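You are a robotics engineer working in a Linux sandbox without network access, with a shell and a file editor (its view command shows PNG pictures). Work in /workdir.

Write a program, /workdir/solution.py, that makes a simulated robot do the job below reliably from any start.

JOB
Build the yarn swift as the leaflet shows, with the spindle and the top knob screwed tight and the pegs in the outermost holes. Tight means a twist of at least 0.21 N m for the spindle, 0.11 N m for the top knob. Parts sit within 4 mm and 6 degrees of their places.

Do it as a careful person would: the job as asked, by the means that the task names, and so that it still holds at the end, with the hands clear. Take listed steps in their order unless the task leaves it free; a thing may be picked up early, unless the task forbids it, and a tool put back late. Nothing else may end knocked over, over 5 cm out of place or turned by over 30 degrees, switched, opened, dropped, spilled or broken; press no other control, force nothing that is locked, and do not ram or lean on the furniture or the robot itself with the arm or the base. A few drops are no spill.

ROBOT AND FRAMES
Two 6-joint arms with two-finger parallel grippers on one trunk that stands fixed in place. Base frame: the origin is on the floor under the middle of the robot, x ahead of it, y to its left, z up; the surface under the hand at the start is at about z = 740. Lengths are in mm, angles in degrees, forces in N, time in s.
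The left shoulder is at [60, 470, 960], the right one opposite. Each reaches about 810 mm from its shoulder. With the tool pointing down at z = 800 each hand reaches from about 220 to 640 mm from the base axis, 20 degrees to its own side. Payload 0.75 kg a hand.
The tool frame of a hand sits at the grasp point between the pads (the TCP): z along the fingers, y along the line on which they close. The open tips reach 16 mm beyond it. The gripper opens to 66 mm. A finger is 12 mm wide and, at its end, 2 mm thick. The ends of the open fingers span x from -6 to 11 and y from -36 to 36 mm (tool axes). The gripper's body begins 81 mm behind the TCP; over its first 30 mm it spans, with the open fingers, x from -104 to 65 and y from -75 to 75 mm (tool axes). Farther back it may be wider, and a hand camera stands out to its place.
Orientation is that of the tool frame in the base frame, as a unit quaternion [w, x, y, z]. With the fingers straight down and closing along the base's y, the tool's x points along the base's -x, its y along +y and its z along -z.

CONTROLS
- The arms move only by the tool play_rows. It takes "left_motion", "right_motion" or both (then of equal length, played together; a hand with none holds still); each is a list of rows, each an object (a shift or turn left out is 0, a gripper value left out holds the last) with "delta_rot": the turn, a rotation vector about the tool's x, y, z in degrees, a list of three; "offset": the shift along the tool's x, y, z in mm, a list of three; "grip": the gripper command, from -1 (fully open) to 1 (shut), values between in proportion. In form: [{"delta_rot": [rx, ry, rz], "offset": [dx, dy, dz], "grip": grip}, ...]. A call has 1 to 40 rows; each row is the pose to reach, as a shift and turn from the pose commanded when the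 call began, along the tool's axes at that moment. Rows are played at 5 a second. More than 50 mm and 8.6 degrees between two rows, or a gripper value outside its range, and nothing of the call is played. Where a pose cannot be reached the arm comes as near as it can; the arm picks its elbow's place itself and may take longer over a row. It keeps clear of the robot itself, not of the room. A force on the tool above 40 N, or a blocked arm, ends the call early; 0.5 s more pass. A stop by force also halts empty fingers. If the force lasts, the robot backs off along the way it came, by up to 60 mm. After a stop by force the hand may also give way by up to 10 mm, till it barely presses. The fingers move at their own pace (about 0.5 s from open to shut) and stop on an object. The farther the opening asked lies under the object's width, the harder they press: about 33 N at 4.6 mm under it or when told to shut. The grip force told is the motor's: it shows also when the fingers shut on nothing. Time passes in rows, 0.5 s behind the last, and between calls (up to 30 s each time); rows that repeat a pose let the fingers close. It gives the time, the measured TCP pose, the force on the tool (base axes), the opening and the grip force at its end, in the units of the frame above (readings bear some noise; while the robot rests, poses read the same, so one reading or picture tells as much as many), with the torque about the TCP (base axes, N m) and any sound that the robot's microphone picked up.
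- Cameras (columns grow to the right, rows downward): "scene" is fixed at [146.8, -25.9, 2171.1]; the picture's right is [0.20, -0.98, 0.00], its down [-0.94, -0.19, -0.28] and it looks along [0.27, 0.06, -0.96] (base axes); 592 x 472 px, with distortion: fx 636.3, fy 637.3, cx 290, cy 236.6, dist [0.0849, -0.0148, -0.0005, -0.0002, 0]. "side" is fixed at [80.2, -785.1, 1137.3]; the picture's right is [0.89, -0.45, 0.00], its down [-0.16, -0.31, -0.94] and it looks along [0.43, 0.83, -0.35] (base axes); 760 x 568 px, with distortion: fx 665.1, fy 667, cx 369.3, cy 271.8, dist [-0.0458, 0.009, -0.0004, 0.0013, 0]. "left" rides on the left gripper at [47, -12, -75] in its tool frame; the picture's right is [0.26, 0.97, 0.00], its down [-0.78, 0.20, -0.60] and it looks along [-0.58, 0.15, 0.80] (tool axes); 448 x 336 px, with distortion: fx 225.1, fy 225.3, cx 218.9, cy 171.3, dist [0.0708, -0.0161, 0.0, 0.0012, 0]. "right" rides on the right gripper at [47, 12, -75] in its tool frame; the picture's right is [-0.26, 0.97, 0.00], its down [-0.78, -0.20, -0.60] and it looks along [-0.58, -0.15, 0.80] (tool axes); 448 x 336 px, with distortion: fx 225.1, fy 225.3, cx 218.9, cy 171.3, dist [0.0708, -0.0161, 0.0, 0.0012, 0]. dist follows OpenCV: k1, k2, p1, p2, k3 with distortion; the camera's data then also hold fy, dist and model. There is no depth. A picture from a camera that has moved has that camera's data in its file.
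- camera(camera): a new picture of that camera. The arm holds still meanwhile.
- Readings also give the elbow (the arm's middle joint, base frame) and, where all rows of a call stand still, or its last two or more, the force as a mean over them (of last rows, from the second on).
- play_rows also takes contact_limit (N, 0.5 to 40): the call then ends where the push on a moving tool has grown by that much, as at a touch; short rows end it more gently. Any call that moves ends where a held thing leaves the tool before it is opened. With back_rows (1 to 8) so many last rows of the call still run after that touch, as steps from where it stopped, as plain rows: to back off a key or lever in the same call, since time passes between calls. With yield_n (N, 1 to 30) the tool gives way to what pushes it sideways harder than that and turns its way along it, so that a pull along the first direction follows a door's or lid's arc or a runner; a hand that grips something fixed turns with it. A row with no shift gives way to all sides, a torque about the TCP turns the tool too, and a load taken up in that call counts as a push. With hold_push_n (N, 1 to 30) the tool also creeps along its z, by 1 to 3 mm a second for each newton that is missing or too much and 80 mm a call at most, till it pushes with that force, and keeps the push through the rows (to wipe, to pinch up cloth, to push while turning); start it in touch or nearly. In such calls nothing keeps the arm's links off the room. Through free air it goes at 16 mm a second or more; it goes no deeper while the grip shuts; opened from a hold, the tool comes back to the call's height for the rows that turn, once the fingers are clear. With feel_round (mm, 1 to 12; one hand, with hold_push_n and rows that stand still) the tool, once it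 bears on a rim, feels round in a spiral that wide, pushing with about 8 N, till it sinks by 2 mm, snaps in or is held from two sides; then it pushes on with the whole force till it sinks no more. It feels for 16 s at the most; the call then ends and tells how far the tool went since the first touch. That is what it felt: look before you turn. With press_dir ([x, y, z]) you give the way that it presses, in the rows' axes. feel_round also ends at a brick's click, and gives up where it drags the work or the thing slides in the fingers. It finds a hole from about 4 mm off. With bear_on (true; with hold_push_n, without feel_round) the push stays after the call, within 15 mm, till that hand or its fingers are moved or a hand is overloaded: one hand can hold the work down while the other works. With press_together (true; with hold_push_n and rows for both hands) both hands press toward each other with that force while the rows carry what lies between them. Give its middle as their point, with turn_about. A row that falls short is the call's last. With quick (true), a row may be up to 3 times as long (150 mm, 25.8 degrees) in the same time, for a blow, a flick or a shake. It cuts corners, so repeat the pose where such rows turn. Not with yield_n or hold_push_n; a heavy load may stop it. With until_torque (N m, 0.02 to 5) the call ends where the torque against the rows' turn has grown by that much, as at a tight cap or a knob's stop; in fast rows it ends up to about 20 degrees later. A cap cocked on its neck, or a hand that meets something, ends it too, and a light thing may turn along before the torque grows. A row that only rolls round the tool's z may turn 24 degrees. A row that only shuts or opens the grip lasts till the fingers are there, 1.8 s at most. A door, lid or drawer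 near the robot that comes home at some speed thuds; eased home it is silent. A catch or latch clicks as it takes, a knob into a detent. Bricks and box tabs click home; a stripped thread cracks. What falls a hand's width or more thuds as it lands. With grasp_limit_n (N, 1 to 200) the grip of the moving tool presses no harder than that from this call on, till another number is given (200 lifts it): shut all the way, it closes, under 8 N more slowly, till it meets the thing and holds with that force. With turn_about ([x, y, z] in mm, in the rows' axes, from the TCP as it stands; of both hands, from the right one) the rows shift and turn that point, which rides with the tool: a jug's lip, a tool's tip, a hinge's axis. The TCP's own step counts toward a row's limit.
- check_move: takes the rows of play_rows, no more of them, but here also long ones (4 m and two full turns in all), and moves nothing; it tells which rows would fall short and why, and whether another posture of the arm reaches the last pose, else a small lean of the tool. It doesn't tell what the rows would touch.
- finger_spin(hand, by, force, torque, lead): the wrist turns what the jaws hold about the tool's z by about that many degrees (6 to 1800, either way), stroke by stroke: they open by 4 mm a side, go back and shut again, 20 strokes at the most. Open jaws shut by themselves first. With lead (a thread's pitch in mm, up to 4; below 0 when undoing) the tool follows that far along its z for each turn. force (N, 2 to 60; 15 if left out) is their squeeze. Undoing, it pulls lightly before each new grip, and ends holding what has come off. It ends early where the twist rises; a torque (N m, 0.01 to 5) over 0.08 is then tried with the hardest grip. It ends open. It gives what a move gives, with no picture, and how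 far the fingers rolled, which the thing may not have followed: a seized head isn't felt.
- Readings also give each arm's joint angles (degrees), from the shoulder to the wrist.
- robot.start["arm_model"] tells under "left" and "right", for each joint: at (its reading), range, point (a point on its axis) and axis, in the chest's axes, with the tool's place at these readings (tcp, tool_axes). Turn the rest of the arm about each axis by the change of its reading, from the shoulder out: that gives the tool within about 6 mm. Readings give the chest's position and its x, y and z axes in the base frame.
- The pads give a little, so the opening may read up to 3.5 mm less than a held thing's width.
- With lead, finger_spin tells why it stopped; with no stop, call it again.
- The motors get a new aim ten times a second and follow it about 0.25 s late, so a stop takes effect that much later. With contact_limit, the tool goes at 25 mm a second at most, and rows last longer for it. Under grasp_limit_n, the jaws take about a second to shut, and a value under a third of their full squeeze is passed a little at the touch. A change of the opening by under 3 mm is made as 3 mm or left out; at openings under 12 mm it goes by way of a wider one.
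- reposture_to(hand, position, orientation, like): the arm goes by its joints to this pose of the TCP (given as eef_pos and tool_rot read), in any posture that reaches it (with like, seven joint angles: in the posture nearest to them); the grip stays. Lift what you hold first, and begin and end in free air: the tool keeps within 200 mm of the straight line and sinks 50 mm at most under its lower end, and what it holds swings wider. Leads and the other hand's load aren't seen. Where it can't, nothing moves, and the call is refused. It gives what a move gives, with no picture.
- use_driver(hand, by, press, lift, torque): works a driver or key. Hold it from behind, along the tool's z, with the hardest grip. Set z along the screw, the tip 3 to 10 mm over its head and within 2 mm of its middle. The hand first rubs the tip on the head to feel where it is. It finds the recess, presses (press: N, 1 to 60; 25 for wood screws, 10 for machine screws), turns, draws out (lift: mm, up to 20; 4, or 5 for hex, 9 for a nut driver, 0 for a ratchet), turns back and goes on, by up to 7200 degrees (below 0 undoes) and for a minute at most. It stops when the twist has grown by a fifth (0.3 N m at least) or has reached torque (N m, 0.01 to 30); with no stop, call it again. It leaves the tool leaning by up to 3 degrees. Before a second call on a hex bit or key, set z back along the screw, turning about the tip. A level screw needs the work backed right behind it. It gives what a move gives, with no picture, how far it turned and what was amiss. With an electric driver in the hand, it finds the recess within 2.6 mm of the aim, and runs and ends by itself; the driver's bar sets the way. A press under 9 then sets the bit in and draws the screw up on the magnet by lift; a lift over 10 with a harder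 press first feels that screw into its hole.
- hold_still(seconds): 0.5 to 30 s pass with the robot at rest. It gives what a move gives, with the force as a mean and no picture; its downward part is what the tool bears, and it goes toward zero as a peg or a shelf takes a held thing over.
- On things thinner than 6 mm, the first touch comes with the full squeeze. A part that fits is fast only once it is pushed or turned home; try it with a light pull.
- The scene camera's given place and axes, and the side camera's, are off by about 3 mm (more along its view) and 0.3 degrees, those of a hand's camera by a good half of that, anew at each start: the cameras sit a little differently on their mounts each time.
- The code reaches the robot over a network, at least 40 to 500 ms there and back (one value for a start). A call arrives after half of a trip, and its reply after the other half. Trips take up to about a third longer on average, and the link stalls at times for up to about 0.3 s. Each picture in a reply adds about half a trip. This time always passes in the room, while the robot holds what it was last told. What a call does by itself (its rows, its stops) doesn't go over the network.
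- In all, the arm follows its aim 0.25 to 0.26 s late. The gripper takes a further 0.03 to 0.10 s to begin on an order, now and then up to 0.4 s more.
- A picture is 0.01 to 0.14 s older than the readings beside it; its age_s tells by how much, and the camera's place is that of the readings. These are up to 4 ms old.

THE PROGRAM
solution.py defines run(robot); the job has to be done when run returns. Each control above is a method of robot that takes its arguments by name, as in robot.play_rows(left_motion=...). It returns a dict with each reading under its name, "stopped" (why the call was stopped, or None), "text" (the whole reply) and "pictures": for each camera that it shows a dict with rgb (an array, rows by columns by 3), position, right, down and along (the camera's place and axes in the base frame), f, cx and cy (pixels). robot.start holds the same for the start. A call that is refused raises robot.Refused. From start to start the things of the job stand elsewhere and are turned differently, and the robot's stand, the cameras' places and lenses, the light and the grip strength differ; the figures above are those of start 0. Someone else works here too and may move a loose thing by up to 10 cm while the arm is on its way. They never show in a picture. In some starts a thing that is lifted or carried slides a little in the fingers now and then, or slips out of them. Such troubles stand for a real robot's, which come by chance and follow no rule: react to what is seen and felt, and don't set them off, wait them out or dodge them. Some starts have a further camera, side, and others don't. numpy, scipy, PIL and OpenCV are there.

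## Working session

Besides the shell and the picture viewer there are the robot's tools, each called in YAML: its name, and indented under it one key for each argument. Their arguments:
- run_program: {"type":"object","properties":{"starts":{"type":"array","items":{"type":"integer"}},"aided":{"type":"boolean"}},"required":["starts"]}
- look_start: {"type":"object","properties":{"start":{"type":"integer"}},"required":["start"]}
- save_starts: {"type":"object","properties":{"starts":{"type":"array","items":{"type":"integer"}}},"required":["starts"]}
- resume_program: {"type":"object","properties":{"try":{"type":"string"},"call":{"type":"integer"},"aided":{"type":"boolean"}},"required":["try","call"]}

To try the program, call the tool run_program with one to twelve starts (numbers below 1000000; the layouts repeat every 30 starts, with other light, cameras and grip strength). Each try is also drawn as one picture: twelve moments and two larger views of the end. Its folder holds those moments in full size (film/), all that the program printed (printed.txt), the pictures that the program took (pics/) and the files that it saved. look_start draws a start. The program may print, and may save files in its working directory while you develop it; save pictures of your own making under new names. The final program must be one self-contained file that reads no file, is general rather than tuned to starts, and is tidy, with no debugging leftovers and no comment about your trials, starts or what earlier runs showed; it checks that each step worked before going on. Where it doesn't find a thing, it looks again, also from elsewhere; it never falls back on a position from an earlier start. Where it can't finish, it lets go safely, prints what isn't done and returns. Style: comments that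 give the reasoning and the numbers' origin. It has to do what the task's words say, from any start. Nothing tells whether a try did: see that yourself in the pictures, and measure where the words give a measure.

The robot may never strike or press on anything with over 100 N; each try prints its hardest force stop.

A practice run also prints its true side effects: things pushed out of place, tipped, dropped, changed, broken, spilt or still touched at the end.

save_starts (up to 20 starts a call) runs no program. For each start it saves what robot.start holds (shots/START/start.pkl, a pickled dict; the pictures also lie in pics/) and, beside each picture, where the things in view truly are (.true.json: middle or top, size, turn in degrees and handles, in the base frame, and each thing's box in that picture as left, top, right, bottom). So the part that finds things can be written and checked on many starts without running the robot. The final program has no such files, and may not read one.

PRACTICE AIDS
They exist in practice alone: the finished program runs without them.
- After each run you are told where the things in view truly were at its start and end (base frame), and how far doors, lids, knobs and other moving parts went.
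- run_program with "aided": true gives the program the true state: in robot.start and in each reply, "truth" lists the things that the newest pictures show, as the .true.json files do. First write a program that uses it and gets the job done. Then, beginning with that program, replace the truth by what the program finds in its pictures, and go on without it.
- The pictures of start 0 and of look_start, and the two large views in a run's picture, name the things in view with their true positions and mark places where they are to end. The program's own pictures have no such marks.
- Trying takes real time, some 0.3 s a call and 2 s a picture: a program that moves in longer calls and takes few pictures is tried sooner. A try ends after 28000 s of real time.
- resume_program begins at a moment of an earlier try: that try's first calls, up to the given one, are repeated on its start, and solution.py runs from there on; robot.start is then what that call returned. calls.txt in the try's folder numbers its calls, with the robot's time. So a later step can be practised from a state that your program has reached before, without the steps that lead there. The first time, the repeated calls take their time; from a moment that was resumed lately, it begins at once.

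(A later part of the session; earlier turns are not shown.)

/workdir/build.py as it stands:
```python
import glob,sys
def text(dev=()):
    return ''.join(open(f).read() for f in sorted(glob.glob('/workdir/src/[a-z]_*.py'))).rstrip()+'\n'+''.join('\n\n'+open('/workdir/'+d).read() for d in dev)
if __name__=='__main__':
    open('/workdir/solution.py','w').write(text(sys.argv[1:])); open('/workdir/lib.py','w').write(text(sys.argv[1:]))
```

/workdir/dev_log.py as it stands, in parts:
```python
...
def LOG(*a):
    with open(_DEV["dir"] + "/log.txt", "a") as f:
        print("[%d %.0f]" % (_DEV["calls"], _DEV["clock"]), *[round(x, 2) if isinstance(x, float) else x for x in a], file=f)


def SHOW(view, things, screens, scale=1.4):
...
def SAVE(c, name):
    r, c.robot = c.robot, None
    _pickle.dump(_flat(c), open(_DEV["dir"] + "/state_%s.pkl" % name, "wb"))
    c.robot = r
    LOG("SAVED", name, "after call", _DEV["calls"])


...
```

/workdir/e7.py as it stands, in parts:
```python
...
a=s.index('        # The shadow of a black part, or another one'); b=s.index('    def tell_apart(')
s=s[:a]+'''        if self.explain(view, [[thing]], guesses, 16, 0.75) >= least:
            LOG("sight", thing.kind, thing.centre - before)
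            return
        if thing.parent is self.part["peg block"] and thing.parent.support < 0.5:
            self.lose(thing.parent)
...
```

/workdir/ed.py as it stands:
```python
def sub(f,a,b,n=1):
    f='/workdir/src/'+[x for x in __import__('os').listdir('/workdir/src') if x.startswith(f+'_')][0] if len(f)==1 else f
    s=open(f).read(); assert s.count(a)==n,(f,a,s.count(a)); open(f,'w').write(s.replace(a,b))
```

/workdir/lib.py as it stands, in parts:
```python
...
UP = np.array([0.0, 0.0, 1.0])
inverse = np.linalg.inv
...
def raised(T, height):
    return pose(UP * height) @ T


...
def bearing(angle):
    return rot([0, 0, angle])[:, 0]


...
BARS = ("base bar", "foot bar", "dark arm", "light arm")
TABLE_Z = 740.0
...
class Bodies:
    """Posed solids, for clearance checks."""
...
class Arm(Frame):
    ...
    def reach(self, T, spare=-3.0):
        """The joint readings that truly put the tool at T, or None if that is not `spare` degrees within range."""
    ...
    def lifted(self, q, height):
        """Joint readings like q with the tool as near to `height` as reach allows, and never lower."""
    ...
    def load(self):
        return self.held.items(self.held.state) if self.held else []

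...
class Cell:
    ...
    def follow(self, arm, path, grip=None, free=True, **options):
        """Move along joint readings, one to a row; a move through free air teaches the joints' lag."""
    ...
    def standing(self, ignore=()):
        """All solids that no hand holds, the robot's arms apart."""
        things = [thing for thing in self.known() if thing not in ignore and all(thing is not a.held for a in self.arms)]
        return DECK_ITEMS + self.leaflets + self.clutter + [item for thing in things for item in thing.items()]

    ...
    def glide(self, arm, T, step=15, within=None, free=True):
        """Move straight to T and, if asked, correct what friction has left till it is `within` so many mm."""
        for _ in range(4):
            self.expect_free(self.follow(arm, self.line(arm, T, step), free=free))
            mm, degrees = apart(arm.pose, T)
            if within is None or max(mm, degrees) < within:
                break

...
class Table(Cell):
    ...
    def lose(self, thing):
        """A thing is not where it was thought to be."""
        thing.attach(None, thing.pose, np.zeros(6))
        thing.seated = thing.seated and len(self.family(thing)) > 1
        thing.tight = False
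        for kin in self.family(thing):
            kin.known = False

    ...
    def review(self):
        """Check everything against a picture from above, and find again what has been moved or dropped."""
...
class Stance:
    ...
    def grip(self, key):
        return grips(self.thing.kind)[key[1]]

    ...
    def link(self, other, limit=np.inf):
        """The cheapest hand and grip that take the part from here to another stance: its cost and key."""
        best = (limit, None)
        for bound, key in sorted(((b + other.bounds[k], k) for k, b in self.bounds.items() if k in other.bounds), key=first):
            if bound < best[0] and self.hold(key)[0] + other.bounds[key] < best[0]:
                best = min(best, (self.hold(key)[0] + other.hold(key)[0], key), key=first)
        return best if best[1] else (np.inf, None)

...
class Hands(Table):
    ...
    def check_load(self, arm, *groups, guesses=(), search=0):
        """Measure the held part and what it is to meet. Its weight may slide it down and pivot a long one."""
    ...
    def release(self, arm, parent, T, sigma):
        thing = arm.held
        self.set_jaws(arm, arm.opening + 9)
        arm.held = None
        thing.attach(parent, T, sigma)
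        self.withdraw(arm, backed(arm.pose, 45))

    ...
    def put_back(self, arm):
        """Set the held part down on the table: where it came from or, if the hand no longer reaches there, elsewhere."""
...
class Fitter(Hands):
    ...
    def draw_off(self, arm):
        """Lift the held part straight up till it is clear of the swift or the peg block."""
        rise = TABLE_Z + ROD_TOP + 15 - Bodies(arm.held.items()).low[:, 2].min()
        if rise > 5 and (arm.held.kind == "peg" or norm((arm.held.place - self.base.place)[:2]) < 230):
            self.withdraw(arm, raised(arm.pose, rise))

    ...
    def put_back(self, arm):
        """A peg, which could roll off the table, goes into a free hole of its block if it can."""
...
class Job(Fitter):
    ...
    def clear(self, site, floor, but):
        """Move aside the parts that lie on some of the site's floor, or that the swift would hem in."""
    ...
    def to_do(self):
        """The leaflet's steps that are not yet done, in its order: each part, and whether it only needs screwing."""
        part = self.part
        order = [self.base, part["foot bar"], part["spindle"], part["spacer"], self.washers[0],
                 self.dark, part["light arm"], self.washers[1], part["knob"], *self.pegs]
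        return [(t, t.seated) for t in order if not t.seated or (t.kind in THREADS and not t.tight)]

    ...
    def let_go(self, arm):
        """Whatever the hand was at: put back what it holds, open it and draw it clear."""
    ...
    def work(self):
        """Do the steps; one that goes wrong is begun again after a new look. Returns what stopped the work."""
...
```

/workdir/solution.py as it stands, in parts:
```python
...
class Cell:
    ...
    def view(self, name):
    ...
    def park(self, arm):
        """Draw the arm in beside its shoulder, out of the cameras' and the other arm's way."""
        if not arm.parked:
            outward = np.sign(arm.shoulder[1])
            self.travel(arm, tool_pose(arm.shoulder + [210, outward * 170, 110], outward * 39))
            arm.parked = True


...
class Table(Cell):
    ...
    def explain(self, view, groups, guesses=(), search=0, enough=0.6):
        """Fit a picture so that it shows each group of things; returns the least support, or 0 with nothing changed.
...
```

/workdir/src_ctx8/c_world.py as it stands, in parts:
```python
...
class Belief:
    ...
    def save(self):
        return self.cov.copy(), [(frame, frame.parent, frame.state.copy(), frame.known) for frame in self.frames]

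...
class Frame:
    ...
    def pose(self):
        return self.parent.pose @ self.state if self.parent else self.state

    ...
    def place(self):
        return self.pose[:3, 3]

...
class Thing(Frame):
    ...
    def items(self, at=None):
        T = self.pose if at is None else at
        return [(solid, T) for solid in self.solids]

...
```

```bash
cd /workdir && cat src/i_fits.py
```

```text
# ---------------------------------------------------------------- fitting and screwing

# The fingers that hold the light arm by its middle meet the dark one when it has 8 mm to go. A peg is
# loose in its hole, and a push at the arm's end would tip the swift: it too is let go before its seat.
LAST_DROP = {"light arm": 9, "peg": 3}
PEG_DEPTH, BLOCK_DEPTH = 16, 22        # of the holes in the arms and in the peg block
# A held peg's tip is least well seen across the line on which the jaws close: its tries differ that way.
PEG_OFFSETS = (0, 0, 2, -2, 0, 4, -4, 1, -1)
PLAY = 4                               # the degrees by which the arms rock on the spindle at a touch
STROKE = 150                           # the wrist's turn to either side; its range is 175


def dipped(seat, angle):
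    """The turn of an arm that takes a hole's end of it down."""
    return pose(axes=rot([0, angle * np.sign(seat[0, 3]), 0]))


class Caught(Trouble):
    """A part has come down on a rim beside its way in."""


class Fitter(Hands):
    """Putting parts into and onto one another."""

    def jolt(self, slide=1.5, root=None):
        """The swift, or another carrier, has been touched: it may have slid, and the arms may have turned."""
        (root or self.base).doubt([slide, slide, 0, 0, 0, 2])
        for bar in (self.dark, self.part["light arm"]):
            if bar.seated:                 # the notches leave each arm 2.7 degrees of play on the other
                bar.doubt([0.3, 0.3, 0, 0.15, 0.15, 2])

    def watch(self, arm, thing):
        """Measure a part that sits on the swift, and the swift."""
        cross = self.upper_cross()
        self.jolt()
        if not self.explain(self.view(arm.side), [cross, [thing]], self.turned(cross[0], 42, 7), 8):
            raise Trouble("the %s is not seen on the swift" % thing.kind)

    def align(self, arm, carrier):
        """Measure the held part and what it is to go on; a touch may have turned that, or slid it unseen along itself."""
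        group, root = self.upper_cross() if carrier.root is self.base else [carrier], carrier.root
        slid = [{root: pose(mm * group[0].pose[:3, 0]) @ root.state} for mm in (8, -8, 16, -16) if len(group) == 1]
        self.check_load(arm, group, guesses=self.turned(group[0], 12, 4) + slid)

    def lower(self, arm, goal, height, step, free=False):
        """Move the held part to a height over its goal; returns how far from the goal it has come to rest."""
        self.glide(arm, self.carry(arm, goal, height), step, free=free)
        LOG("lower", height, self.miss(arm, goal))
        return self.miss(arm, goal)

    def hover(self, arm, carrier, seat, entry):
        """Bring the held part to 2 mm over its first touch, and anew while friction leaves it 0.8 mm or more aside."""
        self.travel(arm, self.carry(arm, carrier.pose @ seat, entry + 28))
        self.align(arm, carrier)
        for again in range(5):
            miss = self.lower(arm, carrier.pose @ seat, entry + 12, 8, True)
            if not again:
                self.align(arm, carrier)
            # Only ever downward: a joint that reverses stands still within its friction for several mm.
            for over in (7, 4, 2):
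                miss = self.lower(arm, carrier.pose @ seat, min(entry + over, miss[2] - 1), 2, True)
            if norm(miss[:2]) < 0.8:
                break
        return miss[2]

    def feel(self, arm, carrier, seat, inside):
        """Feel round for the way on, which drags the carrier along; returns the held part's height over its seat."""
        entered = self.miss(arm, carrier.pose @ seat)[2] < inside
        self.play(arm, [arm.command] * 3, hold_push_n=8, feel_round=4, press_dir=(-arm.pose[2, :3]).tolist())
        arm.resync()
        self.jolt(4, carrier.root)
        miss = self.miss(arm, carrier.pose @ seat)
        LOG("felt", miss)
        if miss[2] < inside and not entered:
            # The hand also sinks where the part has pivoted in the jaws instead of going in.
            view, saved = self.view(arm.side), self.belief.save()
            arm.held.loosen(3 * self.slips(arm)[2], BITE)
            entered = self.explain(view, [[arm.held]]) and self.miss(arm, carrier.pose @ seat)[2] < inside
            self.belief.restore(saved)
        if not entered:
            raise Caught("the %s does not find its way in" % arm.held.kind)
        carrier.root.state = pose(miss * [1, 1, 0]) @ carrier.root.state
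        return miss[2]

    def insert(self, arm, carrier, seat, entry, insist):
        """Lower the held part onto its seat, which it first touches from `entry` mm above.

        It may catch at that touch, and is then felt in only if the caller insists; or at the rod's shoulder,
        10 mm farther down. Each stage asks for 7 mm more, which presses a part that has caught with some 3 N.
        """
        thing, height = arm.held, self.hover(arm, carrier, seat, entry)
        end, inside = LAST_DROP.get(thing.kind, 0), entry - min(3, entry / 2)
        if thing.kind == "peg" and carrier.root is self.base:
            return self.plant(arm, carrier, seat)
        for stage in sorted({max(end - 3, entry - 7), max(end - 3, entry - 17), end - 3}, reverse=True):
            for feels_left in (2, 1, 0):
                if height > stage + 1.5:
                    height = self.lower(arm, carrier.pose @ seat, stage, 2 if stage > entry - 20 else 5)[2]
                if height < max(stage + 4, end + min(3, entry / 2)):
                    break
                if not feels_left or not (insist or height < inside):
                    self.jolt(1.5, carrier.root)
                    raise Caught("the %s does not go into its place" % thing.kind)
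                height = self.feel(arm, carrier, seat, inside)

    def peg_depth(self, arm, bar, seat, dips):
        """How deep the held peg is in its hole, while it may have dipped the arm's end by one of some angles."""
        view, saved = self.view(arm.side), self.belief.save()
        bar.doubt([0, 0, 0, 2, 2, 0])
        seen = self.explain(view, [self.upper_cross()], [{bar: bar.state @ dipped(seat, angle)} for angle in dips], enough=1)
        depth = PEG_DEPTH - self.miss(arm, bar.pose @ seat)[2]
        LOG("peg depth", seen, depth)
        self.belief.restore(saved)
        return depth if seen else -np.inf

    def plant(self, arm, bar, seat):
        """Lower the held peg into an arm of the swift, till it is deep enough to slide home by itself.

        A push would tip the swift, so a peg that meets the rim is lifted again. But one that is part way in
        and askew binds, and would lift the swift: if the arm's end comes up with it, it is eased in instead.
        """
        went = all(self.lower(arm, bar.pose @ seat, stage, 2)[2] < stage + 5 for stage in (PEG_DEPTH - 7, 0))
        self.jolt()
        if went and self.peg_depth(arm, bar, seat, [PLAY]) > PEG_DEPTH / 2:
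            return
        self.lower(arm, bar.pose @ seat, PEG_DEPTH + 9, 3)
        if self.peg_depth(arm, bar, seat, [-PLAY, -2 * PLAY]) < -3:
            raise Caught("the peg has caught on the rim of its hole")
        for rock in ((0, 0), (2, 0), (0, 2), (-2, 0), (0, -2), (4, 0), (0, 4), (-4, 0), (0, -4)):
            self.lower(arm, bar.pose @ dipped(seat, PLAY) @ seat @ pose(axes=rot([*rock, 0])), 3, 2)
            self.jolt()
            if self.peg_depth(arm, bar, seat, [PLAY, 2 * PLAY]) > PEG_DEPTH / 2:
                break

    def draw_off(self, arm):
        """Lift the held part straight up till it is clear of the swift or the peg block."""
        rise = TABLE_Z + ROD_TOP + 15 - Bodies(arm.held.items()).low[:, 2].min()
        if rise > 5 and (arm.held.kind == "peg" or norm((arm.held.place - self.base.place)[:2]) < 230):
            self.withdraw(arm, raised(arm.pose, rise))

    def place(self, arm, carrier, seat, entry):
        """Put the held part on its seat, in several tries if need be, and let go of it."""
        thing, reviewed = arm.held, False
        offsets = PEG_OFFSETS if thing.kind == "peg" else (0,) * 4
        for tries, offset in enumerate(offsets, 1):
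            aside = pose(offset * carrier.pose[:3, :3].T @ unit(np.cross(UP, arm.pose[:3, 1])))
            try:
                self.insert(arm, carrier, aside @ seat, entry, tries > 2)
                break
            except Trouble as trouble:
                LOG("RETRY", trouble)
                caught = isinstance(trouble, Caught)
                if tries == len(offsets) or not self.between_jaws(arm) or (reviewed and not caught):
                    raise
                self.draw_off(arm)
                if not caught:                 # the carrier may have been moved farther than the hand camera follows
                    self.review()
                    reviewed = True
                    if not carrier.known or (carrier is self.base and not carrier.seated):
                        raise
        if thing.kind == "knob":               # it only perches on the rod till its thread has taken
            self.stroke(arm, 3)
        self.press(arm, 0)
        thing.seat = seat
        self.release(arm, carrier, carrier.pose @ seat, PEG_PLAY)

    def put_in(self, goal, carrier, entry):
        """Fetch a part and put it on its seat; returns the arm that did it."""
        before = carrier.pose
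        arm, turned = self.fetch(goal)
        self.place(arm, carrier, inverse(before) @ raised(turned, -LAST_DROP.get(goal.thing.kind, 0)), entry)
        return arm

    def put_back(self, arm):
        """A peg, which could roll off the table, goes into a free hole of its block if it can."""
        block = self.part["peg block"]
        for hole in self.free_holes() if arm.held.kind == "peg" else ():
            hole = self.turned_to_suit(arm, hole, arm.held.state)
            if hole is not None:
                with contextlib.suppress(Trouble):
                    return self.place(arm, block, inverse(block.pose) @ hole, BLOCK_DEPTH)
        return super().put_back(arm)

    def sits(self, arm, thing):
        """Look at a part that was let go on its seat: it sits if it is within the job's 4 mm and 6 degrees."""
        thing.forget([0.5, 0.5, 3, 1.5, 1.5, 2 if thing.kind in BARS else 0])
        self.watch(arm, thing)
        off = inverse(thing.seat) @ thing.state
        LOG("seated", thing.kind, off[:3, 3], rotvec(off[:3, :3]))
        # A screw may be farther down its thread; till it is tight, the spindle leans by up to 7 degrees.
        shift = np.r_[off[:2, 3], max(0, off[2, 3])]
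        thing.seated = norm(shift) < 4 and tilt(off) < (9 if thing.kind in ("spindle", "knob") else 6)
        return thing.seated

    def recheck(self, thing):
        """Whether a part that was let go on the swift sits there after all, as seen from up to three places."""
        arm = min(self.arms, key=lambda a: norm((thing.place - a.shoulder)[:2]))
        self.park(self.other(arm))
        top = np.r_[thing.place[:2], max(TABLE_Z + ROD_TOP, Bodies(thing.items()).high[:, 2].max())]
        for turn in (0, 70, -70):
            aims = (backed(tool_pose(top, heading(top - arm.shoulder) + turn, lean), 45) for lean in (0, 15, 30))
            with contextlib.suppress(Trouble, StopIteration):
                self.travel(arm, next(aim for aim in aims if arm.reach(aim) is not None), FULL_OPENING)
                return self.sits(arm, thing)
        self.lose(thing)
        raise Trouble("the %s is not on the swift" % thing.kind)

    def swing(self, angle):
        """Turn the swift's arms, holding the upper one beside the spindle."""
        bar = self.upper_cross()[-1]
        stance, options = Stance(self, bar, bar.pose, most_lean=30), []
        steps = np.linspace(0, angle, int(abs(angle) / 4) + 2)
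        for (key, cost), T in itertools.product(stance.bounds.items(), stance.copies):
            arm, grip = key[0], stance.grip(key)
            path = [arm.reach(backed(T @ spin(a) @ grip.tool, back), 2)
                    for a in np.linspace(0, angle, 10) for back in (0, 45)]
            level = abs(grip.tool[2, 1]) < 0.01
            if level and all(q is not None for q in path) and np.abs(np.diff(path, axis=0)).max() < 60:
                options.append((cost + stance.strain(arm, T @ grip.tool, grip.opening), arm, T, grip))
        cost, arm, turned, grip = min(options, key=first, default=(np.inf,) * 4)
        if cost == np.inf:
            raise Trouble("no hand can turn the swift's arms")
        self.reach_for(arm, bar, turned, grip)
        self.shut_on(arm, bar, grip)
        start, tool = bar.pose, inverse(bar.pose) @ arm.pose
        path = [arm.reach(start @ spin(a) @ tool) for a in steps[1:]]
        path = list(itertools.takewhile(lambda q: q is not None, path))
        reply = self.follow(arm, path or [arm.joints], free=False)
        self.dark.state = self.dark.state @ spin(heading((inverse(start) @ arm.pose @ inverse(tool))[:, 0]))
        self.expect_free(reply)
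        self.set_jaws(arm, grip.opening)
        self.withdraw(arm, backed(arm.pose, 45))
        self.watch(arm, bar)

    def over_axis(self, arm, thing, height, wrist):
        """Joint readings with the wrist's axis on an upright part's, `height` above its grip."""
        place = apply(thing.pose, [0, 0, BITES[thing.kind][0][1]]) + UP * (height + TIP_Z - 8)
        q = arm.reach(tool_pose(place, heading(place - arm.shoulder)))
        if q is None:
            raise Trouble("the %s hand does not reach over the %s" % (arm.side, thing.kind))
        return np.r_[q[:5], wrist]

    def twist(self, arm, reply):
        """The clockwise torque on what the hand holds: the reading less the wrist's friction, as read in a free roll."""
        return -np.dot(reply[arm.side + "_torque"], arm.pose[:3, 2]) - 0.09

    def stroke(self, arm, push):
        """Bear down and roll the wrist clockwise to its end; true if the thread stops it sooner or grows stiff."""
        q = arm.pressing(arm.joints, push)
        self.press(arm, push)
        angles = np.linspace(q[5], arm.sense * STROKE, int(abs(arm.sense * STROKE - q[5]) / 8) + 2)[1:]
        reply = self.follow(arm, [np.r_[q[:5], a] for a in angles], free=False, until_torque=0.12)
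        LOG("rolled", arm.joints[5], self.twist(arm, reply), reply[arm.side + "_contact_force"])
        if reply["stopped"] and "torque" not in reply["stopped"]:
            self.expect_free(reply)
        return bool(reply["stopped"]) or self.twist(arm, reply) > 0.12

    def tighten(self, arm, torque, push):
        """Turn on in steps of 1.5 degrees (0.05 N m on a seated thread); true once the thread bears a torque.

        The readings scatter by 0.04 N m: two in a row must be well over it or, where the jaws begin to
        slip, most of the last six just over it.
        """
        q, readings = arm.pressing(arm.joints, push), []
        while abs(q[5]) < JOINT_HIGH[5] and len(readings) < 24:
            q[5] += arm.sense * 1.5
            reply = self.follow(arm, [q] * 5, free=False)
            self.expect_free(reply)
            readings.append(self.twist(arm, reply))
            LOG("tighten", readings[-1], arm.joints[5], q[5], arm.opening, reply[arm.side + "_contact_force"])
            if len(readings) > 1 and min(readings[-2:]) > torque + 0.07:
                return True
        return len(readings) > 5 and np.median(readings[-6:]) > torque + 0.02

    def follow_screw(self, arm, thing):
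        """Measure how far down its thread a part is. It counts as seated only while it is seen."""
        thing.doubt([0, 0, 1.5, 0.5, 0.5, 0])
        thing.seated = False
        self.watch(arm, thing)
        thing.seated = True

    def screw(self, thing, seat, torque, push):
        """Run a part down its thread to a height over the base and tighten it, a stroke of the wrist at a time.

        The hand bears down as it turns, so that the table's friction holds the swift against the twist.
        """
        arm = min(self.arms, key=lambda a: norm((thing.place - a.shoulder)[:2]))
        start, opening = -arm.sense * STROKE, BITES[thing.kind][0][2] + 11
        self.park(self.other(arm))
        # The spindle's rod stands 76 mm above its grip.
        self.travel(arm, arm.truth(self.over_axis(arm, thing, 100 if thing.kind == "spindle" else 45, start))[0], opening)
        for height in (30,) + (0,) * 16:
            self.follow_screw(arm, thing)
            aim = arm.truth(self.over_axis(arm, thing, height, start))[0]
            LOG("stroke", thing.state[2, 3], tilt(thing.state), aim[:3, 3] - arm.place, self.base.place, heading(self.base.pose[:, 0]))
            if apart(aim, arm.pose)[0] > 1.5:
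                self.glide(arm, aim, 8, None if height else 1.2)
            if height:
                continue
            self.shut_on(arm, thing, Grip(None, BITES[thing.kind][0][2], opening, 0, False))
            snug = self.stroke(arm, push / 2)
            tight = snug and self.tighten(arm, torque, push)
            self.press(arm, 0)
            self.set_jaws(arm, opening)
            if tight:
                self.follow_screw(arm, thing)
                LOG("tight at", thing.state[2, 3])
                if thing.state[2, 3] > seat + 2:
                    raise Trouble("the %s binds before its seat" % thing.kind)
                thing.tight = True
                return self.withdraw(arm, raised(arm.pose, 100 if thing.kind == "spindle" else 45))
            self.expect_free(self.follow(arm, arm.rows([arm.joints, self.over_axis(arm, thing, 0, start)], 1.0)))
        raise Trouble("the %s does not come tight" % thing.kind)
```

```bash
cd /workdir && export OMP_NUM_THREADS=1 OPENBLAS_NUM_THREADS=1 && cp -r src src_ctx9 && python3 - <<'E'
from ed import sub
sub('h', '''    def pick(self, stance, key):
''', '''    def work_free(self, arm):
        """A bar that has swung in the jaws may have an end under the deck's edge: shift it till its way up is clear."""
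        obstacles = Bodies(self.standing())

        def room(shift):
            q = arm.reach(pose(shift) @ arm.pose)
            way_up = [] if q is None else [arm.lifted(q, arm.place[2] + rise) for rise in (0, 25, 50, 75)]
            return min((self.room(arm, q, arm.opening, arm.load(), obstacles, 15, False) for q in way_up), default=-np.inf)

        now = room(np.zeros(3))
        if arm.held.kind in BARS and not arm.origin[0] and now < 1:
            steps = [bearing(angle) * mm + UP * 5 for mm in (12, 25, 40) for angle in range(0, 360, 45)]
            then, step = max(((room(step), step) for step in steps if room(step / 2) > now), key=first, default=(now, None))
            LOG("work free", now, then, step)
            if then > now + 3:
                self.glide(arm, pose(step) @ arm.pose, 6, free=False)

    def pick(self, stance, key):
''')
sub('h', '''        self.glide(arm, raised(arm.pose, stance.rise), 10)
        self.check_load(arm)
''', '''        self.work_free(arm)
        self.glide(arm, raised(arm.pose, stance.rise), 10)
        self.check_load(arm)
        self.work_free(arm)
''')
sub('h', '''    def resting_stance(self, thing):
''', '''    def leave(self, arm):
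        """The last resort: lower the held part where it is, till the table or something else bears it, and let go."""
        thing = arm.held
        drop = Bodies(thing.items(arm.pose @ inverse(arm.grip.tool))).low[:, 2].min() - TABLE_Z
        aims = (raised(arm.pose, -mm) for mm in np.arange(5, drop + 5, 5))
        path = list(itertools.takewhile(lambda q: q is not None, map(arm.reach, aims)))
        self.follow(arm, path or [arm.joints], free=False, contact_limit=15)
        self.lose(thing)
        self.release(arm, None, thing.pose, np.zeros(6))

    def resting_stance(self, thing):
''')
sub('j', '''    def let_go(self, arm):
        """Whatever the hand was at: put back what it holds, open it and draw it clear."""
''', '''    def let_go(self, arm, anywhere=False):
        """Whatever the hand was at: put back what it holds, open it and draw it clear."""
''')
sub('j', '''        if arm.held:
            self.draw_off(arm)
            self.put_back(arm)
''', '''        if arm.held and anywhere:
            self.leave(arm)
        elif arm.held:
            self.draw_off(arm)
            self.put_back(arm)
''')
sub('j', '''            for _ in range(3):
                try:
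                    self.let_go(arm)
''', '''            for anywhere in (False, False, False, True):
                try:
                    self.let_go(arm, anywhere)
''')
E
python3 build.py dev_log.py && sed -n 1,200p src/c_world.py | grep -n "def attach" -A22 && cat hybrid.sh resume.sh && cat dev_resume.py && sed -n 1,400p runs/036_start115/calls.txt | sed -n 290,304p | cut -c1-120
```

```text
107:    def attach(self, parent, world_pose, sigma):
108-        self.parent, self.state = parent, inverse(parent.pose) @ world_pose if parent else world_pose
109-        self.forget(sigma)
110-
111-    def correct(self, step):
112-        self.state = nudge(self.state, step, apply(self.state, self.mid))
113-
114-    def twists(self):
115-        """The twist about the base frame's origin that each error in the filter gives this frame."""
116-        result = self.parent.twists() if self.parent else np.zeros((6, len(self.belief.cov)))
117-        axes = self.parent.pose[:3, :3].T if self.parent else np.eye(3)
118-        result[:, self.slot] = np.hstack([shifts(axes), turns(axes, self.centre)])
119-        return result
120-
121-
122-def shifts(axes):
123-    return np.vstack([np.transpose(axes), np.zeros((3, len(axes)))])
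124-
125-
126-def turns(axes, points):
127-    return np.vstack([np.radians(np.cross(points, axes)).T, np.transpose(axes)])
128-
129-
#!/bin/bash
# usage: hybrid.sh rundir statefile call [extra] -> goes on from the state, with recorded replies up to the call and live after it
cat > /workdir/dev_resume.py <<EOF
class Hybrid:
    def __init__(s, live):
        f, s.live, s.Refused, s.rec = open("/workdir/$1/calls.pkl", "rb"), live, live.Refused, []
        for _ in range($3 + 1):
            s.rec.append(_pickle.load(f))

    def __getattr__(s, name):
        def f(**kw):
            if _DEV["calls"] >= $3:
                return getattr(s.live, name)(**kw)
            _DEV["calls"] += 1
            n, k, r = s.rec[_DEV["calls"]]
            assert n == name, (n, name, _DEV["calls"])
            return r
        return f


def _run(robot):
    job = LOAD(Hybrid(robot), "/workdir/$1/$2", Job)
    try:
        for thing, screwing in job.to_do()[:1]:
            job.screw(thing, *THREADS[thing.kind]) if screwing else job.lay_base() if thing is job.base else job.put_on(thing)
    except Trouble as t:
        LOG("TROUBLE", t)
        job.recover()
    globals().get("EXPERIMENT", lambda j: print(j.work(), [(t.kind, s) for t, s in j.to_do()]))(job)
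    for arm in job.arms:
        if not arm.held:
            job.park(arm)
EOF
shift; shift; shift
python3 /workdir/build.py dev_log.py dev_resume.py "$@"
#!/bin/bash
# usage: resume.sh statefile [extra dev files]  -> builds a solution.py that goes on from that state
cat > /workdir/dev_resume.py <<EOF
def _run(robot):
    job = LOAD(robot, "/workdir/$1", Job)
    globals().get("EXPERIMENT", lambda j: print(j.work(), [(t.kind, s) for t, s in j.to_do()]))(job)
    for arm in job.arms:
        if not arm.held:
            job.park(arm)
EOF
shift
python3 /workdir/build.py dev_log.py dev_resume.py "$@"
class Hybrid:
    def __init__(s, live):
        f, s.live, s.Refused, s.rec = open("/workdir/runs/034_start77/calls.pkl", "rb"), live, live.Refused, []
        for _ in range(614 + 1):
            s.rec.append(_pickle.load(f))

    def __getattr__(s, name):
        def f(**kw):
            if _DEV["calls"] >= 614:
                return getattr(s.live, name)(**kw)
            _DEV["calls"] += 1
            n, k, r = s.rec[_DEV["calls"]]
            assert n == name, (n, name, _DEV["calls"])
            return r
        return f


def _run(robot):
    job = LOAD(Hybrid(robot), "/workdir/runs/034_start77/state_peg_594.pkl", Job)
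    try:
        for thing, screwing in job.to_do()[:1]:
            job.screw(thing, *THREADS[thing.kind]) if screwing else job.lay_base() if thing is job.base else job.put_on(thing)
    except Trouble as t:
        LOG("TROUBLE", t)
        job.recover()
    globals().get("EXPERIMENT", lambda j: print(j.work(), [(t.kind, s) for t, s in j.to_do()]))(job)
    for arm in job.arms:
        if not arm.held:
            job.park(arm)
290 618.7 s play_rows
291 619.1 s camera
292 627.2 s play_rows
293 627.7 s camera
294 629.5 s play_rows
295 629.9 s camera
296 632.0 s play_rows
297 633.1 s play_rows
298 634.2 s play_rows
299 635.4 s play_rows
300 636.7 s play_rows
301 637.1 s camera
302 639.3 s play_rows
303 639.7 s camera
```

```bash
cd /workdir && cat > x10.py <<'E'
def EXPERIMENT(job):
    """Last resort: pick parts and leave them."""
    print([(t.kind, s) for t, s in job.to_do()][:2])
    job.review()
    for thing in (job.part["light arm"], job.part["knob"]):
        stance = job.resting_stance(thing)
        key = stance.link(stance)[1]
        job.pick(stance, key)
        job.let_go(key[0], True)
        job.review()
        print(thing.kind, thing.known, thing.centre, stance.at[:3, 3])
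    print(job.work())
E
./hybrid.sh runs/036_start115 state_darkarm_291.pkl 291 x10.py
```

```text
(no output)
```

resume_program:
  try: "036_start115"
  call: 291

```text
start 115: the program ran to its end; ended at 1537 s after 440 calls; force stops 0; side effects: none; picture: runs/037_start115/film.png
truly, at the start (base frame, mm): swift base bar middle [471.0, 91.0, 752.0], turned -13.0 degrees; swift foot bar middle [303.0, 326.0, 752.0], turned -91.0 degrees; spacer middle [473.0, 188.0, 750.0], turned 68.0 degrees; thick washer middle [434.0, -29.0, 744.0], turned 135.0 degrees; swift arm middle [215.0, -205.0, 749.0], turned -88.0 degrees; swift arm middle [227.0, 249.0, 749.0], turned -94.0 degrees; thick washer middle [619.0, 201.0, 744.0], turned 61.0 degrees; yarn peg middle [356.0, -193.0, 807.0], turned -101.0 degrees; yarn peg middle [347.0, -240.0, 807.0], turned -101.0 degrees; yarn peg middle [339.0, -287.0, 807.0], turned -101.0 degrees; yarn peg middle [330.0, -335.0, 807.0], turned -101.0 degrees; spindle middle [466.0, 291.0, 755.0], turned -53.0 degrees; top knob middle [561.0, 376.0, 752.0], turned 19.0 degrees; spindle block middle [418.0, 440.0, 754.0], turned -90.0 degrees; peg block middle [343.0, -264.0, 755.0], turned -101.0 degrees; leaflet middle [735.0, -58.0, 873.0], turned -89.0 degrees
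truly, at the end (base frame, mm): swift base bar middle [428.0, 130.0, 752.0], turned 29.0 degrees; swift foot bar middle [428.0, 130.0, 752.0], turned -61.0 degrees; spacer middle [429.0, 130.0, 796.0], turned -4.0 degrees; thick washer middle [428.0, 130.0, 810.0], turned -113.0 degrees; swift arm middle [428.0, 130.0, 823.0], turned -22.0 degrees; swift arm middle [428.0, 130.0, 823.0], turned 68.0 degrees; thick washer middle [428.0, 130.0, 836.0], turned 147.0 degrees; yarn peg middle [360.0, -37.0, 876.0], turned -97.0 degrees; yarn peg middle [260.0, 197.0, 876.0], turned -170.0 degrees; yarn peg middle [496.0, 299.0, 876.0], turned 102.0 degrees; yarn peg middle [597.0, 64.0, 876.0], turned 34.0 degrees; spindle middle [428.0, 130.0, 798.0], turned 13.0 degrees; top knob middle [428.0, 130.0, 853.0], turned -19.0 degrees; yarn guide post middle [408.0, -640.0, 808.0], turned -90.0 degrees; steel rod middle [486.0, -578.0, 836.0], turned -90.0 degrees; cork brake ring middle [278.0, -630.0, 744.0], turned -90.0 degrees
[('light arm', False), ('washer', False)]
light arm True [222.96 249.37 749.01] [225.41 248.29 740.04]
knob True [560.79 373.26 752.  ] [559.88 375.86 740.01]
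None
```

```bash
cd /workdir && grep -a -n "work free\|TROUBLE\|RETRY\|RECOVER\|STOPPED.*force\|STOPPED.*contact" runs/037_start115/log.txt | cut -c1-170; python3 build.py dev_log.py; sed -n 95,128p runs/036_start113/log.txt | cut -c1-150 | head -5; grep -a -n "^\[\(9[0-9]\|1[0-3][0-9]\) " runs/036_start113/log.txt | grep -av "lower\|explain" | cut -c1-190 | head -50
```

```text
16:[303 639] work free -9.61 4.06 [17.68 17.68  5.  ]
58:[353 752] STOPPED play_rows stopped in row 9 (left hand): the force on the tool changed by as much as was asked; the commanded pose now lies on the row's line, as far 
88:[381 807] TROUBLE light arm a move was stopped: stopped in row 5 (left hand): the held thing left the tool; the commanded pose is now the measured one
115:[406 855] work free -7.36 15 [25.  0.  5.]
[100 172] review []
[100 172] nudged [] blank []
[100 172] SAVED spindle_100 after call 100
[100 172] fetch spindle 7.51 ('left', 49.57268432267881, (29.5, 39.5, 0.8, False))
[102 178] explain [('spindle', 39, 71, '')]
94:[98 167] seated foot bar [-0.13 -0.08  0.43] [0.1  0.07 0.01]
95:[100 172] review []
96:[100 172] nudged [] blank []
97:[100 172] SAVED spindle_100 after call 100
98:[100 172] fetch spindle 7.51 ('left', 49.57268432267881, (29.5, 39.5, 0.8, False))
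130:[102 178] find spindle False [(0.53, 0.37, array([320., 588.])), (0.46, 0.2, array([374., 599.])), (0.45, 0.36, array([345., 592.]))]
131:[102 178] TROUBLE spindle the spindle is not as it was
132:[107 189] review []
133:[107 189] nudged [] blank []
134:[107 189] find spindle True [(0.52, 0.59, array([373., 583.])), (0.5, 0.75, array([319., 599.])), (0.32, 0.55, array([314., 579.]))]
135:[107 189] SAVED spindle_107 after call 107
136:[107 189] fetch spindle 8.07 ('left', 39.4862810291844, (29.5, 39.5, 0.8, False))
139:[109 195] sight spindle [ 45.25 -13.12  -0.04]
140:[109 195] TROUBLE spindle the spindle lies otherwise than was planned for
141:[114 203] review []
142:[114 203] nudged [] blank []
143:[114 203] SAVED spindle_114 after call 114
144:[114 203] fetch spindle 7.82 ('left', 49.14354033945102, (29.5, 39.5, 0.8, False))
176:[116 208] find spindle False [(0.5, 0.37, array([323., 587.])), (0.45, 0.17, array([374., 599.])), (0.41, 0.32, array([346., 591.]))]
177:[116 208] TROUBLE spindle the spindle is not as it was
178:[121 219] review []
179:[121 219] nudged [] blank []
180:[121 219] find spindle True [(0.52, 0.58, array([373., 584.])), (0.5, 0.75, array([319., 600.]))]
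181:[121 219] SAVED spindle_121 after call 121
182:[121 219] fetch spindle 8.48 ('left', 39.502606584368294, (29.5, 39.5, 0.8, False))
183:[121 219] shift spindle left 0.07 (29.5, 42.5, 0.0, False) [400.  277.  754.9]
199:[123 224] sight spindle [ 45.05 -14.11  -0.02]
200:[123 224] TROUBLE spindle the spindle lies otherwise than was planned for
201:[128 232] review []
202:[128 232] nudged [] blank []
203:[128 232] SAVED spindle_128 after call 128
204:[128 232] fetch spindle 8.05 ('left', 39.757572098747204, (7.7, 17.7, 0.8, False))
236:[130 238] sight spindle [-0.53  0.09 -0.22]
268:[132 241] sight spindle [-0.42 -0.09 -0.13]
269:[135 247] shut spindle 7.3 7.7
271:[136 247] clasp [-0.46  0.2   0.07] [ 0.31 -0.12  0.43]
273:[138 249] in hand [-0.01 -0.12 -0.65] [-0.27  0.24 -0.38]
```

```bash
cd /workdir && sed -n 66,90p runs/037_start115/log.txt | cut -c1-170; grep -a "^\[\(31[0-9]\|32[0-9]\) " runs/036_start113/log.txt | cut -c1-150; grep -n "LOG\|SHOW\|SAVE\|DEV\|notes" src/*.py | cut -c1-110 | awk -F: '{printf "%s:%s ", substr($1,5,1), $2}'
```

```text
[364 774] shut knob 28.2 29.5
[365 774] explain [('knob', 38, 38, '')]
[365 774] clasp [-0.21  0.07  0.08] [0.12 0.   0.06]
[367 777] explain [('knob', 39, 39, '')]
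[367 777] in hand [-0.06  0.07  0.17] [0.2  0.01 0.01]
[372 790] review [('washer', 0, 0), ('spacer', 0, 0)]
[372 790] nudged [] blank []
[372 790] find knob True [(0.8, 1.0, array([561., 373.]))]
[373 790] review [('washer', 0, 0), ('spacer', 0, 0)]
[373 790] nudged [] blank []
[373 790] SAVED lightarm_373 after call 373
[373 790] present light arm 5.21 0 5.21
[373 790] fetch light arm inf None
[373 790] shift light arm left 16.0 (34, 44, 1.2, True) [245. 190. 740.]
[375 798] explain [('light arm', 114, 141, '')]
[375 798] sight light arm [ 0.68 -1.04  0.  ]
[377 800] explain [('light arm', 130, 156, '')]
[377 800] sight light arm [0.   0.31 0.  ]
[379 804] shut light arm 36.2 34
[380 804] explain [('light arm', 177, 178, '')]
[380 804] clasp [-0.31  0.4  -0.09] [-0.01  0.    0.09]
[381 807] STOPPED play_rows stopped in row 5 (left hand): the held thing left the tool; the commanded pose is now the measured one
[381 807] TROUBLE light arm a move was stopped: stopped in row 5 (left hand): the held thing left the tool; the commanded pose is now the measured one
[386 817] review [('washer', 0, 0), ('spacer', 0, 0)]
[386 817] nudged [] blank []
[310 603] down [0.49 0.24 3.05]
[313 606] explain [('dark arm', 93, 138, '')]
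[313 606] sight dark arm [-1.62  0.91  0.  ]
[313 606] fetch dark arm 1.6 ('left', 0.0003517205481955443, (34, 47, 0.0, False))
[316 621] explain [('dark arm', 135, 153, '')]
[316 621] sight dark arm [ 0.01 -0.85 -0.  ]
[318 622] explain [('dark arm', 198, 222, '')]
[318 622] sight dark arm [ 0.13  0.04 -0.  ]
[323 628] shut dark arm 33.6 34
[324 628] explain [('dark arm', 176, 216, '')]
[324 628] clasp [-0.29  0.07 -0.22] [ 0.11  0.07 -0.13]
[325 630] STOPPED play_rows stopped in row 5 (left hand): the held thing left the tool; the commanded pose is now the measured one
[325 630] TROUBLE dark arm a move was stopped: stopped in row 5 (left hand): the held thing left the tool; the commanded pose is now the measured one
f:107 f:121 f:123 f:155 f:163 f:184 f:189 f:211 f:282 f:283 f:286 h:56 h:98 h:120 h:142 h:178 h:214 h:255 h:279 h:291 h:329 i:48 i:73 i:112 i:151 i:189 i:253 i:270 i:295 i:307 j:57 j:171 j:220 j:256 j:270 
```

```bash
cd /workdir && cat src/a_geometry.py | sed -n 1,40p && sed -n 128,208p src/a_geometry.py; python3 -c "import pyflakes" ; python3 -c "import pylint"; python3 --version
```

```text
import collections
import contextlib
import functools
import itertools
import math

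import cv2
import numpy as np
from scipy.spatial import ConvexHull
from scipy.spatial.transform import Rotation

# Lengths are in mm, angles in degrees, poses are 4 x 4 matrices in the base frame.

# ---------------------------------------------------------------- geometry

UP = np.array([0.0, 0.0, 1.0])
inverse = np.linalg.inv


def rot(vector):
    return cv2.Rodrigues(np.radians(np.asarray(vector, float)))[0]


def rotvec(matrix):
    return np.degrees(Rotation.from_matrix(matrix).as_rotvec())


def pose(place=(0, 0, 0), axes=np.eye(3)):
    result = np.eye(4)
    result[:3, :3], result[:3, 3] = axes, place
    return result


def spin(angle):
    return pose(axes=rot([0, 0, angle]))


def apply(T, points):
    return np.asarray(points, float) @ T[:3, :3].T + T[:3, 3]



def lap_bar(length, width, height, material, notch_up, peg_holes=()):
    """A bar with a half-lap notch, 1.6 mm wider than the bar, and a 9 mm hole in its middle."""
    ys, notch = (-width / 2, width / 2), width / 2 + 0.8
    zs = (0, height / 2) if notch_up else (height / 2, height)
    return ([box((-length / 2, -notch), ys, (0, height), material),
             box((notch, length / 2), ys, (0, height), material),
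             box((-notch, notch), ys, zs, material), hole(9, zs[1])]
            + [hole(12.5, height, side * x) for x in peg_holes for side in (-1, 1)])


# The kit, measured in close hand-camera pictures. A part's origin is the middle of its underside.
PEG_HOLES = (115, 148, 181)
BLOCK_PEGS = (-72, -24, 24, 72)      # where the pegs stand along their block, 8 mm above the table
SHAPES = {
    "base bar": lap_bar(250, 44, 24, DARK, True),
    "foot bar": lap_bar(250, 44, 24, LIGHT, False),
    "dark arm": lap_bar(400, 34, 18, DARK, True, PEG_HOLES),
    "light arm": lap_bar(400, 34, 18, LIGHT, False, PEG_HOLES),
    "spindle": [lathe([(5.5, 0), (7.7, 3), (7.7, 18.6)], STEEL), cylinder(29.8, 18.6, 40.6, BRASS),
                lathe([(7.7, 40.6), (7.7, 103), (5, 106)], STEEL)],
    "spacer": [cylinder(26, 0, 20, BLACK), hole(10, 20)],
    "washer": [cylinder(32, 0, 8, WHITE), hole(10, 8)],
    "knob": [cylinder(16, 0, 12, BRASS), cylinder(29.2, 12, 24, BLACK)],
    "peg": [cylinder(12, 0, 96, LIGHT), lathe([(12, 96), (19, 103.5), (19, 115), (14, 118)], LIGHT)],
    "peg block": [box((-95, 95), (-28, 28), (0, 30), BLUE)] + [hole(13.5, 30, x) for x in BLOCK_PEGS],
    "spindle block": [box((-35, 35), (-35, 35), (0, 28), BLUE), hole(10, 28)],
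}
SHAPES["knob"][1].ripple = SHAPES["spindle"][1].ripple = 0.5       # their grips are fluted
BARS = ("base bar", "foot bar", "dark arm", "light arm")
TABLE_Z = 740.0
ROD_TOP = 111                        # of the screwed-in spindle, over the table
# The section (x, z) of a leaflet on its stand, with 12 mm to spare; it leans back from its lower edge.
LEAFLET = ((-12, 0), (205, 0), (205, 277), (182, 277))


def finger_shape(side):
    """One finger, its pad in the plane y = 0, as triangulated in the hand camera's pictures."""
    blade = ([(x, side * y, 16) for x in (-1.4, 8.3) for y in (0, 2.2)]
             + [(x, side * y, -42) for x in (-20, 20.3) for y in (5.2, 26)])
    knuckle = [(22 + 9.2 * math.cos(a), side * y, -55 + 9.2 * math.sin(a))
               for a in np.radians(np.arange(0, 360, 45)) for y in (5.5, 23)]
    root = [(x, side * y, z) for x, z in ((-21, -42), (20, -42), (-28, -81), (20, -81)) for y in (5.5, 26)]
    return [Solid(blade, ROBOT), Solid(knuckle, ROBOT, False), Solid(root, ROBOT, False)]


FINGERS = {side: finger_shape(side) for side in (-1, 1)}
# The gripper's body within the spans that its data give: the finger rails, the mount on the -x side,
# the hand camera on the +x side and the wrist.
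HAND_BODY = [box((-38, 38), (-75, 75), (-125, -81), ROBOT, False),
             box((-104, -30), (-30, 30), (-160, -90), ROBOT, False),
             box((30, 65), (-26, 26), (-115, -70), ROBOT, False),
             box((-45, 45), (-45, 45), (-235, -120), ROBOT, False)]
ARM_LINK = box((-35, 35), (-35, 35), (-30, 335), ROBOT, False)
# The robot's deck overhangs the table's near edge; each shoulder stands on a turret.
DECK = [box((-350, 181), (-610, 610), (780, 835), ROBOT, False)] + [
    box((-15, 135), (y - 75, y + 75), (835, 990), ROBOT, False) for y in (-470, 470)]


class Bodies:
    """Posed solids, for clearance checks."""

    def __init__(self, items):
        items = [(s, T) for s, T in items if s.material != HOLE]
        self.corners = [apply(T, s.corners) for s, T in items]
        self.normals = [s.normals @ T[:3, :3].T for s, T in items]
        self.offsets = [s.offsets - n @ T[:3, 3] for (s, T), n in zip(items, self.normals)]
        self.low = np.array([c.min(0) for c in self.corners]).reshape(-1, 3)
        self.high = np.array([c.max(0) for c in self.corners]).reshape(-1, 3)

    def gap(self, other, limit):
        """A lower bound, by separating faces, of the distance between two sets; `limit` at the most."""
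        apart = np.maximum(self.low[:, None] - other.high, other.low - self.high[:, None]).max(2)
        for i, j in zip(*np.nonzero(apart < limit)):
            limit = min(limit, max(apart[i, j],
                                   (other.corners[j] @ self.normals[i].T + self.offsets[i]).min(0).max(),
                                   (self.corners[i] @ other.normals[j].T + other.offsets[j]).min(0).max()))
        return limit


Python 3.13.15Traceback (most recent call last):
  File "<string>", line 1, in <module>
    import pyflakes
ModuleNotFoundError: No module named 'pyflakes'
Traceback (most recent call last):
  File "<string>", line 1, in <module>
    import pylint
ModuleNotFoundError: No module named 'pylint'
```

```bash
cd /workdir && export OMP_NUM_THREADS=1 OPENBLAS_NUM_THREADS=1 && python3 - <<'E'
from ed import sub
sub('f', '''        best, saved, notes = (0.22, None), self.belief.save(), []
''', '''        best, saved = (0.22, None), self.belief.save()
        notes = []  # DEV
''')
sub('h', '''        before = thing.state
        if not self.explain(self.view(arm.side), [*groups''', '''        before = thing.state  # DEV
        if not self.explain(self.view(arm.side), [*groups''')
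sub('j', '''                except Trouble as trouble:
                    LOG("RECOVER", trouble)
''', '''                except MISHAPS:
                    LOG("RECOVER", _tb.format_exc(0).strip())
''')
sub('j', '''            except Trouble as trouble:
                LOG("TROUBLE", step and step[0][0].kind, trouble)
''', '''            except MISHAPS as trouble:
                LOG("TROUBLE", step and step[0][0].kind, trouble, "" if isinstance(trouble, Trouble) else _tb.format_exc())
''')
sub('j', '''        with contextlib.suppress(Trouble):
            job.park(arm)''', '''        with contextlib.suppress(*MISHAPS):
            job.park(arm)''')
sub('j', '''

class Job(Fitter):''', '''MISHAPS = (Trouble, ArithmeticError, ValueError)       # a fit that breaks down also counts as a step gone wrong


class Job(Fitter):''')
sub('a', '''import collections
''', '''"""Builds the yarn swift: base bar, foot bar, spindle, spacer, washer, two arms, washer, top knob and four pegs.

The arms' readings are several degrees off, so nothing is placed by them alone. Each part is a model of a few
solids, whose edges are fitted to the pictures; one Kalman filter holds the poses of all parts and cameras
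and the errors of both arms. The scene camera finds the parts, and a hand camera measures each before it is
taken, in the jaws, and on its seat. Grips, the building site and changes of grip are planned on the models.
Before each step the table is looked over again, and a step that has gone wrong is begun anew.
"""
import collections
''')
E
cat > final.py <<'E'
"""Writes the finished solution.py: the sources without their logging, and checks it for unused and unknown names."""
import ast,re,builtins,build,sys
lines=[l for l in build.text().split('\n') if not re.match(r'\s*(LOG|SHOW|SAVE)\(',l) and not l.endswith('# DEV')]
text='\n'.join(lines); tree=ast.parse(text)
open(sys.argv[1] if len(sys.argv)>1 else '/workdir/solution.py','w').write(text)
loads={n.id for n in ast.walk(tree) if isinstance(n,ast.Name) and isinstance(n.ctx,ast.Load)}
attrs={n.attr for n in ast.walk(tree) if isinstance(n,ast.Attribute) and isinstance(n.ctx,ast.Load)}
stores={n.id for n in ast.walk(tree) if isinstance(n,ast.Name) and not isinstance(n.ctx,ast.Load)}
defs={n.name for n in ast.walk(tree) if isinstance(n,(ast.FunctionDef,ast.ClassDef))}
args={n.arg for n in ast.walk(tree) if isinstance(n,ast.arg)}|{n.name for n in ast.walk(tree) if isinstance(n,ast.ExceptHandler)}
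imps={(a.asname or a.name) for n in ast.walk(tree) if isinstance(n,(ast.Import,ast.ImportFrom)) for a in n.names}
print('unknown',loads-stores-defs-args-imps-set(dir(builtins)))
print('unused',{d for d in stores|defs|imps if d not in loads|attrs and not d.startswith('_')})
print('unused attrs',{n.attr for n in ast.walk(tree) if isinstance(n,ast.Attribute) and isinstance(n.ctx,ast.Store)}-attrs)
for f in ast.walk(tree):
    if isinstance(f,ast.FunctionDef):
        names=[n for n in ast.walk(f) if isinstance(n,ast.Name)]
        un=({n.id for n in names if isinstance(n.ctx,ast.Store)}|{a.arg for a in f.args.args}|{h.name for h in ast.walk(f) if isinstance(h,ast.ExceptHandler) and h.name})-{n.id for n in names if isinstance(n.ctx,ast.Load)}-{'_','self'}
        if un: print(f.name,un)
print(len(lines),'lines; long:',[(i+1,len(l)) for i,l in enumerate(lines) if len(l)>125])
E
python3 build.py dev_log.py; python3 final.py /tmp/final.py; grep -n "#" src/b_vision.py src/c_world.py | cut -d: -f3- | sed 's/.*# //' | cut -c1-130
```

```text
unknown set()
unused {'run'}
unused attrs {'fingers'}
present {'cost'}
2459 lines; long: [(574, 130), (1126, 126), (1539, 127), (1797, 128), (2302, 126)]
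---------------------------------------------------------------- pictures
Each material's colour over the table's colour in the same picture (which cancels light and colour cast),
the range that shade and highlight scale it by, and its scatter as a share of its brightness.
with a sheen
sheen on dark wood looks like light wood in shade
the likelihood of a colour that fits no material
Where red is burnt out, the blue channel still tells the shade.
Steel mirrors its surroundings: it is whatever has no colour of its own and is lighter than a deep shadow.
the lens polynomial holds only inside the picture
A point on the inner side of each edge: the solid's middle, or for a crease that of its top.
cut the edges off 15 mm before the lens
Rays just inside and outside the edge tell whether it can be seen, and against what.
How far each point moves across its edge, in px, for a twist about the base frame's origin.
Contact shadows blur the edges that lie on the table.
Light may leave a crease faint; steel mirrors the table, and black and brass each other. It is no
surprise if these are missed.
A side in shade loses its colour; so does a polished face that glares.
its true colour counts for more, to tell it from a pale or dark ground
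a deep shadow is nearly black too, but less so
A hole may show anything that is not its rim; a face ends at a crease or a hole where its colour does.
Where shade leaves the material in doubt, it counts that the inner side is far likelier than the outer.
The middle of the colour's change, 2 px to either side, places the edge to a fraction of a pixel.
Hidden cells count as a weak vote against, so that a half hidden part still scores.
The step in yaw moves the shape's ends by 10 mm.
---------------------------------------------------------------- what is known
Blur and shade bias a thing's edges all alike: in this picture it may seem 0.3 px shifted or swollen.
Neighbouring points err alike, so each counts as if good to 1 px; strays are weighted down.
it is not where it was thought to be and must not pull the rest
where a close look did not show it
```

```bash
cd /workdir && export OMP_NUM_THREADS=1 OPENBLAS_NUM_THREADS=1 && for n in 574 1126 1539 1797 2302; do sed -n ${n}p /tmp/final.py; done; grep -n "fingers\b" src/*.py | grep -v "#\|\"\"\"" | cut -c1-140; grep -n '"finger"' src/*.py | cut -c1-160; grep -n "class Thing" -A16 src/c_world.py
```

```text
                w = weight * trusted[outline.owner] / (1 + (miss / (max(0.6, scale * (reach or 100)) + outline.ripple)) ** 2) ** 2
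        plan, parts = Plan(view, self.low, self.high + 60, [], 60), Bodies([item for t in self.known() for item in t.items()])
    return np.vstack([np.linspace(a, b, int(norm(b - a) / 12) + 1, endpoint=False) for a, b in zip(hull, np.roll(hull, 1, 0))])
            room = min(Bodies(bar.items(between(bar.pose, there.at, share))).gap(here.obstacles, 20) for share in (0.5, 1, 1.1))
        holes = [(bar, pose([side * x, 0, 18 - PEG_DEPTH]), PEG_DEPTH) for bar in bars for x in distances for side in (-1, 1)]
src/d_arm.py:47:        self.fingers = {s: Thing(belief, "finger", FINGERS[s]) for s in FINGERS}
src/d_arm.py:47:        self.fingers = {s: Thing(belief, "finger", FINGERS[s]) for s in FINGERS}
130:class Thing(Frame):
131-    def __init__(self, belief, kind, solids=None):
132-        super().__init__(belief, None, np.eye(4), np.zeros(6))
133-        self.kind, self.solids = kind, solids or SHAPES[kind]
134-        corners = np.vstack([s.corners for s in self.solids])
135-        self.mid = (corners.min(0) + corners.max(0)) / 2
136-        self.reach = np.linalg.norm(corners - self.mid, axis=1).max()
137-        self.seen, self.expected, self.blank = 0.0, 0.0, False
138-        self.seat, self.seated, self.tight, self.touched = None, False, False, False
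139-        self.missed_at = []                # where a close look did not show it
140-
141-    @property
142-    def support(self):
143-        return self.seen / (self.expected + 1e-9)
144-
145-    @property
146-    def root(self):
```

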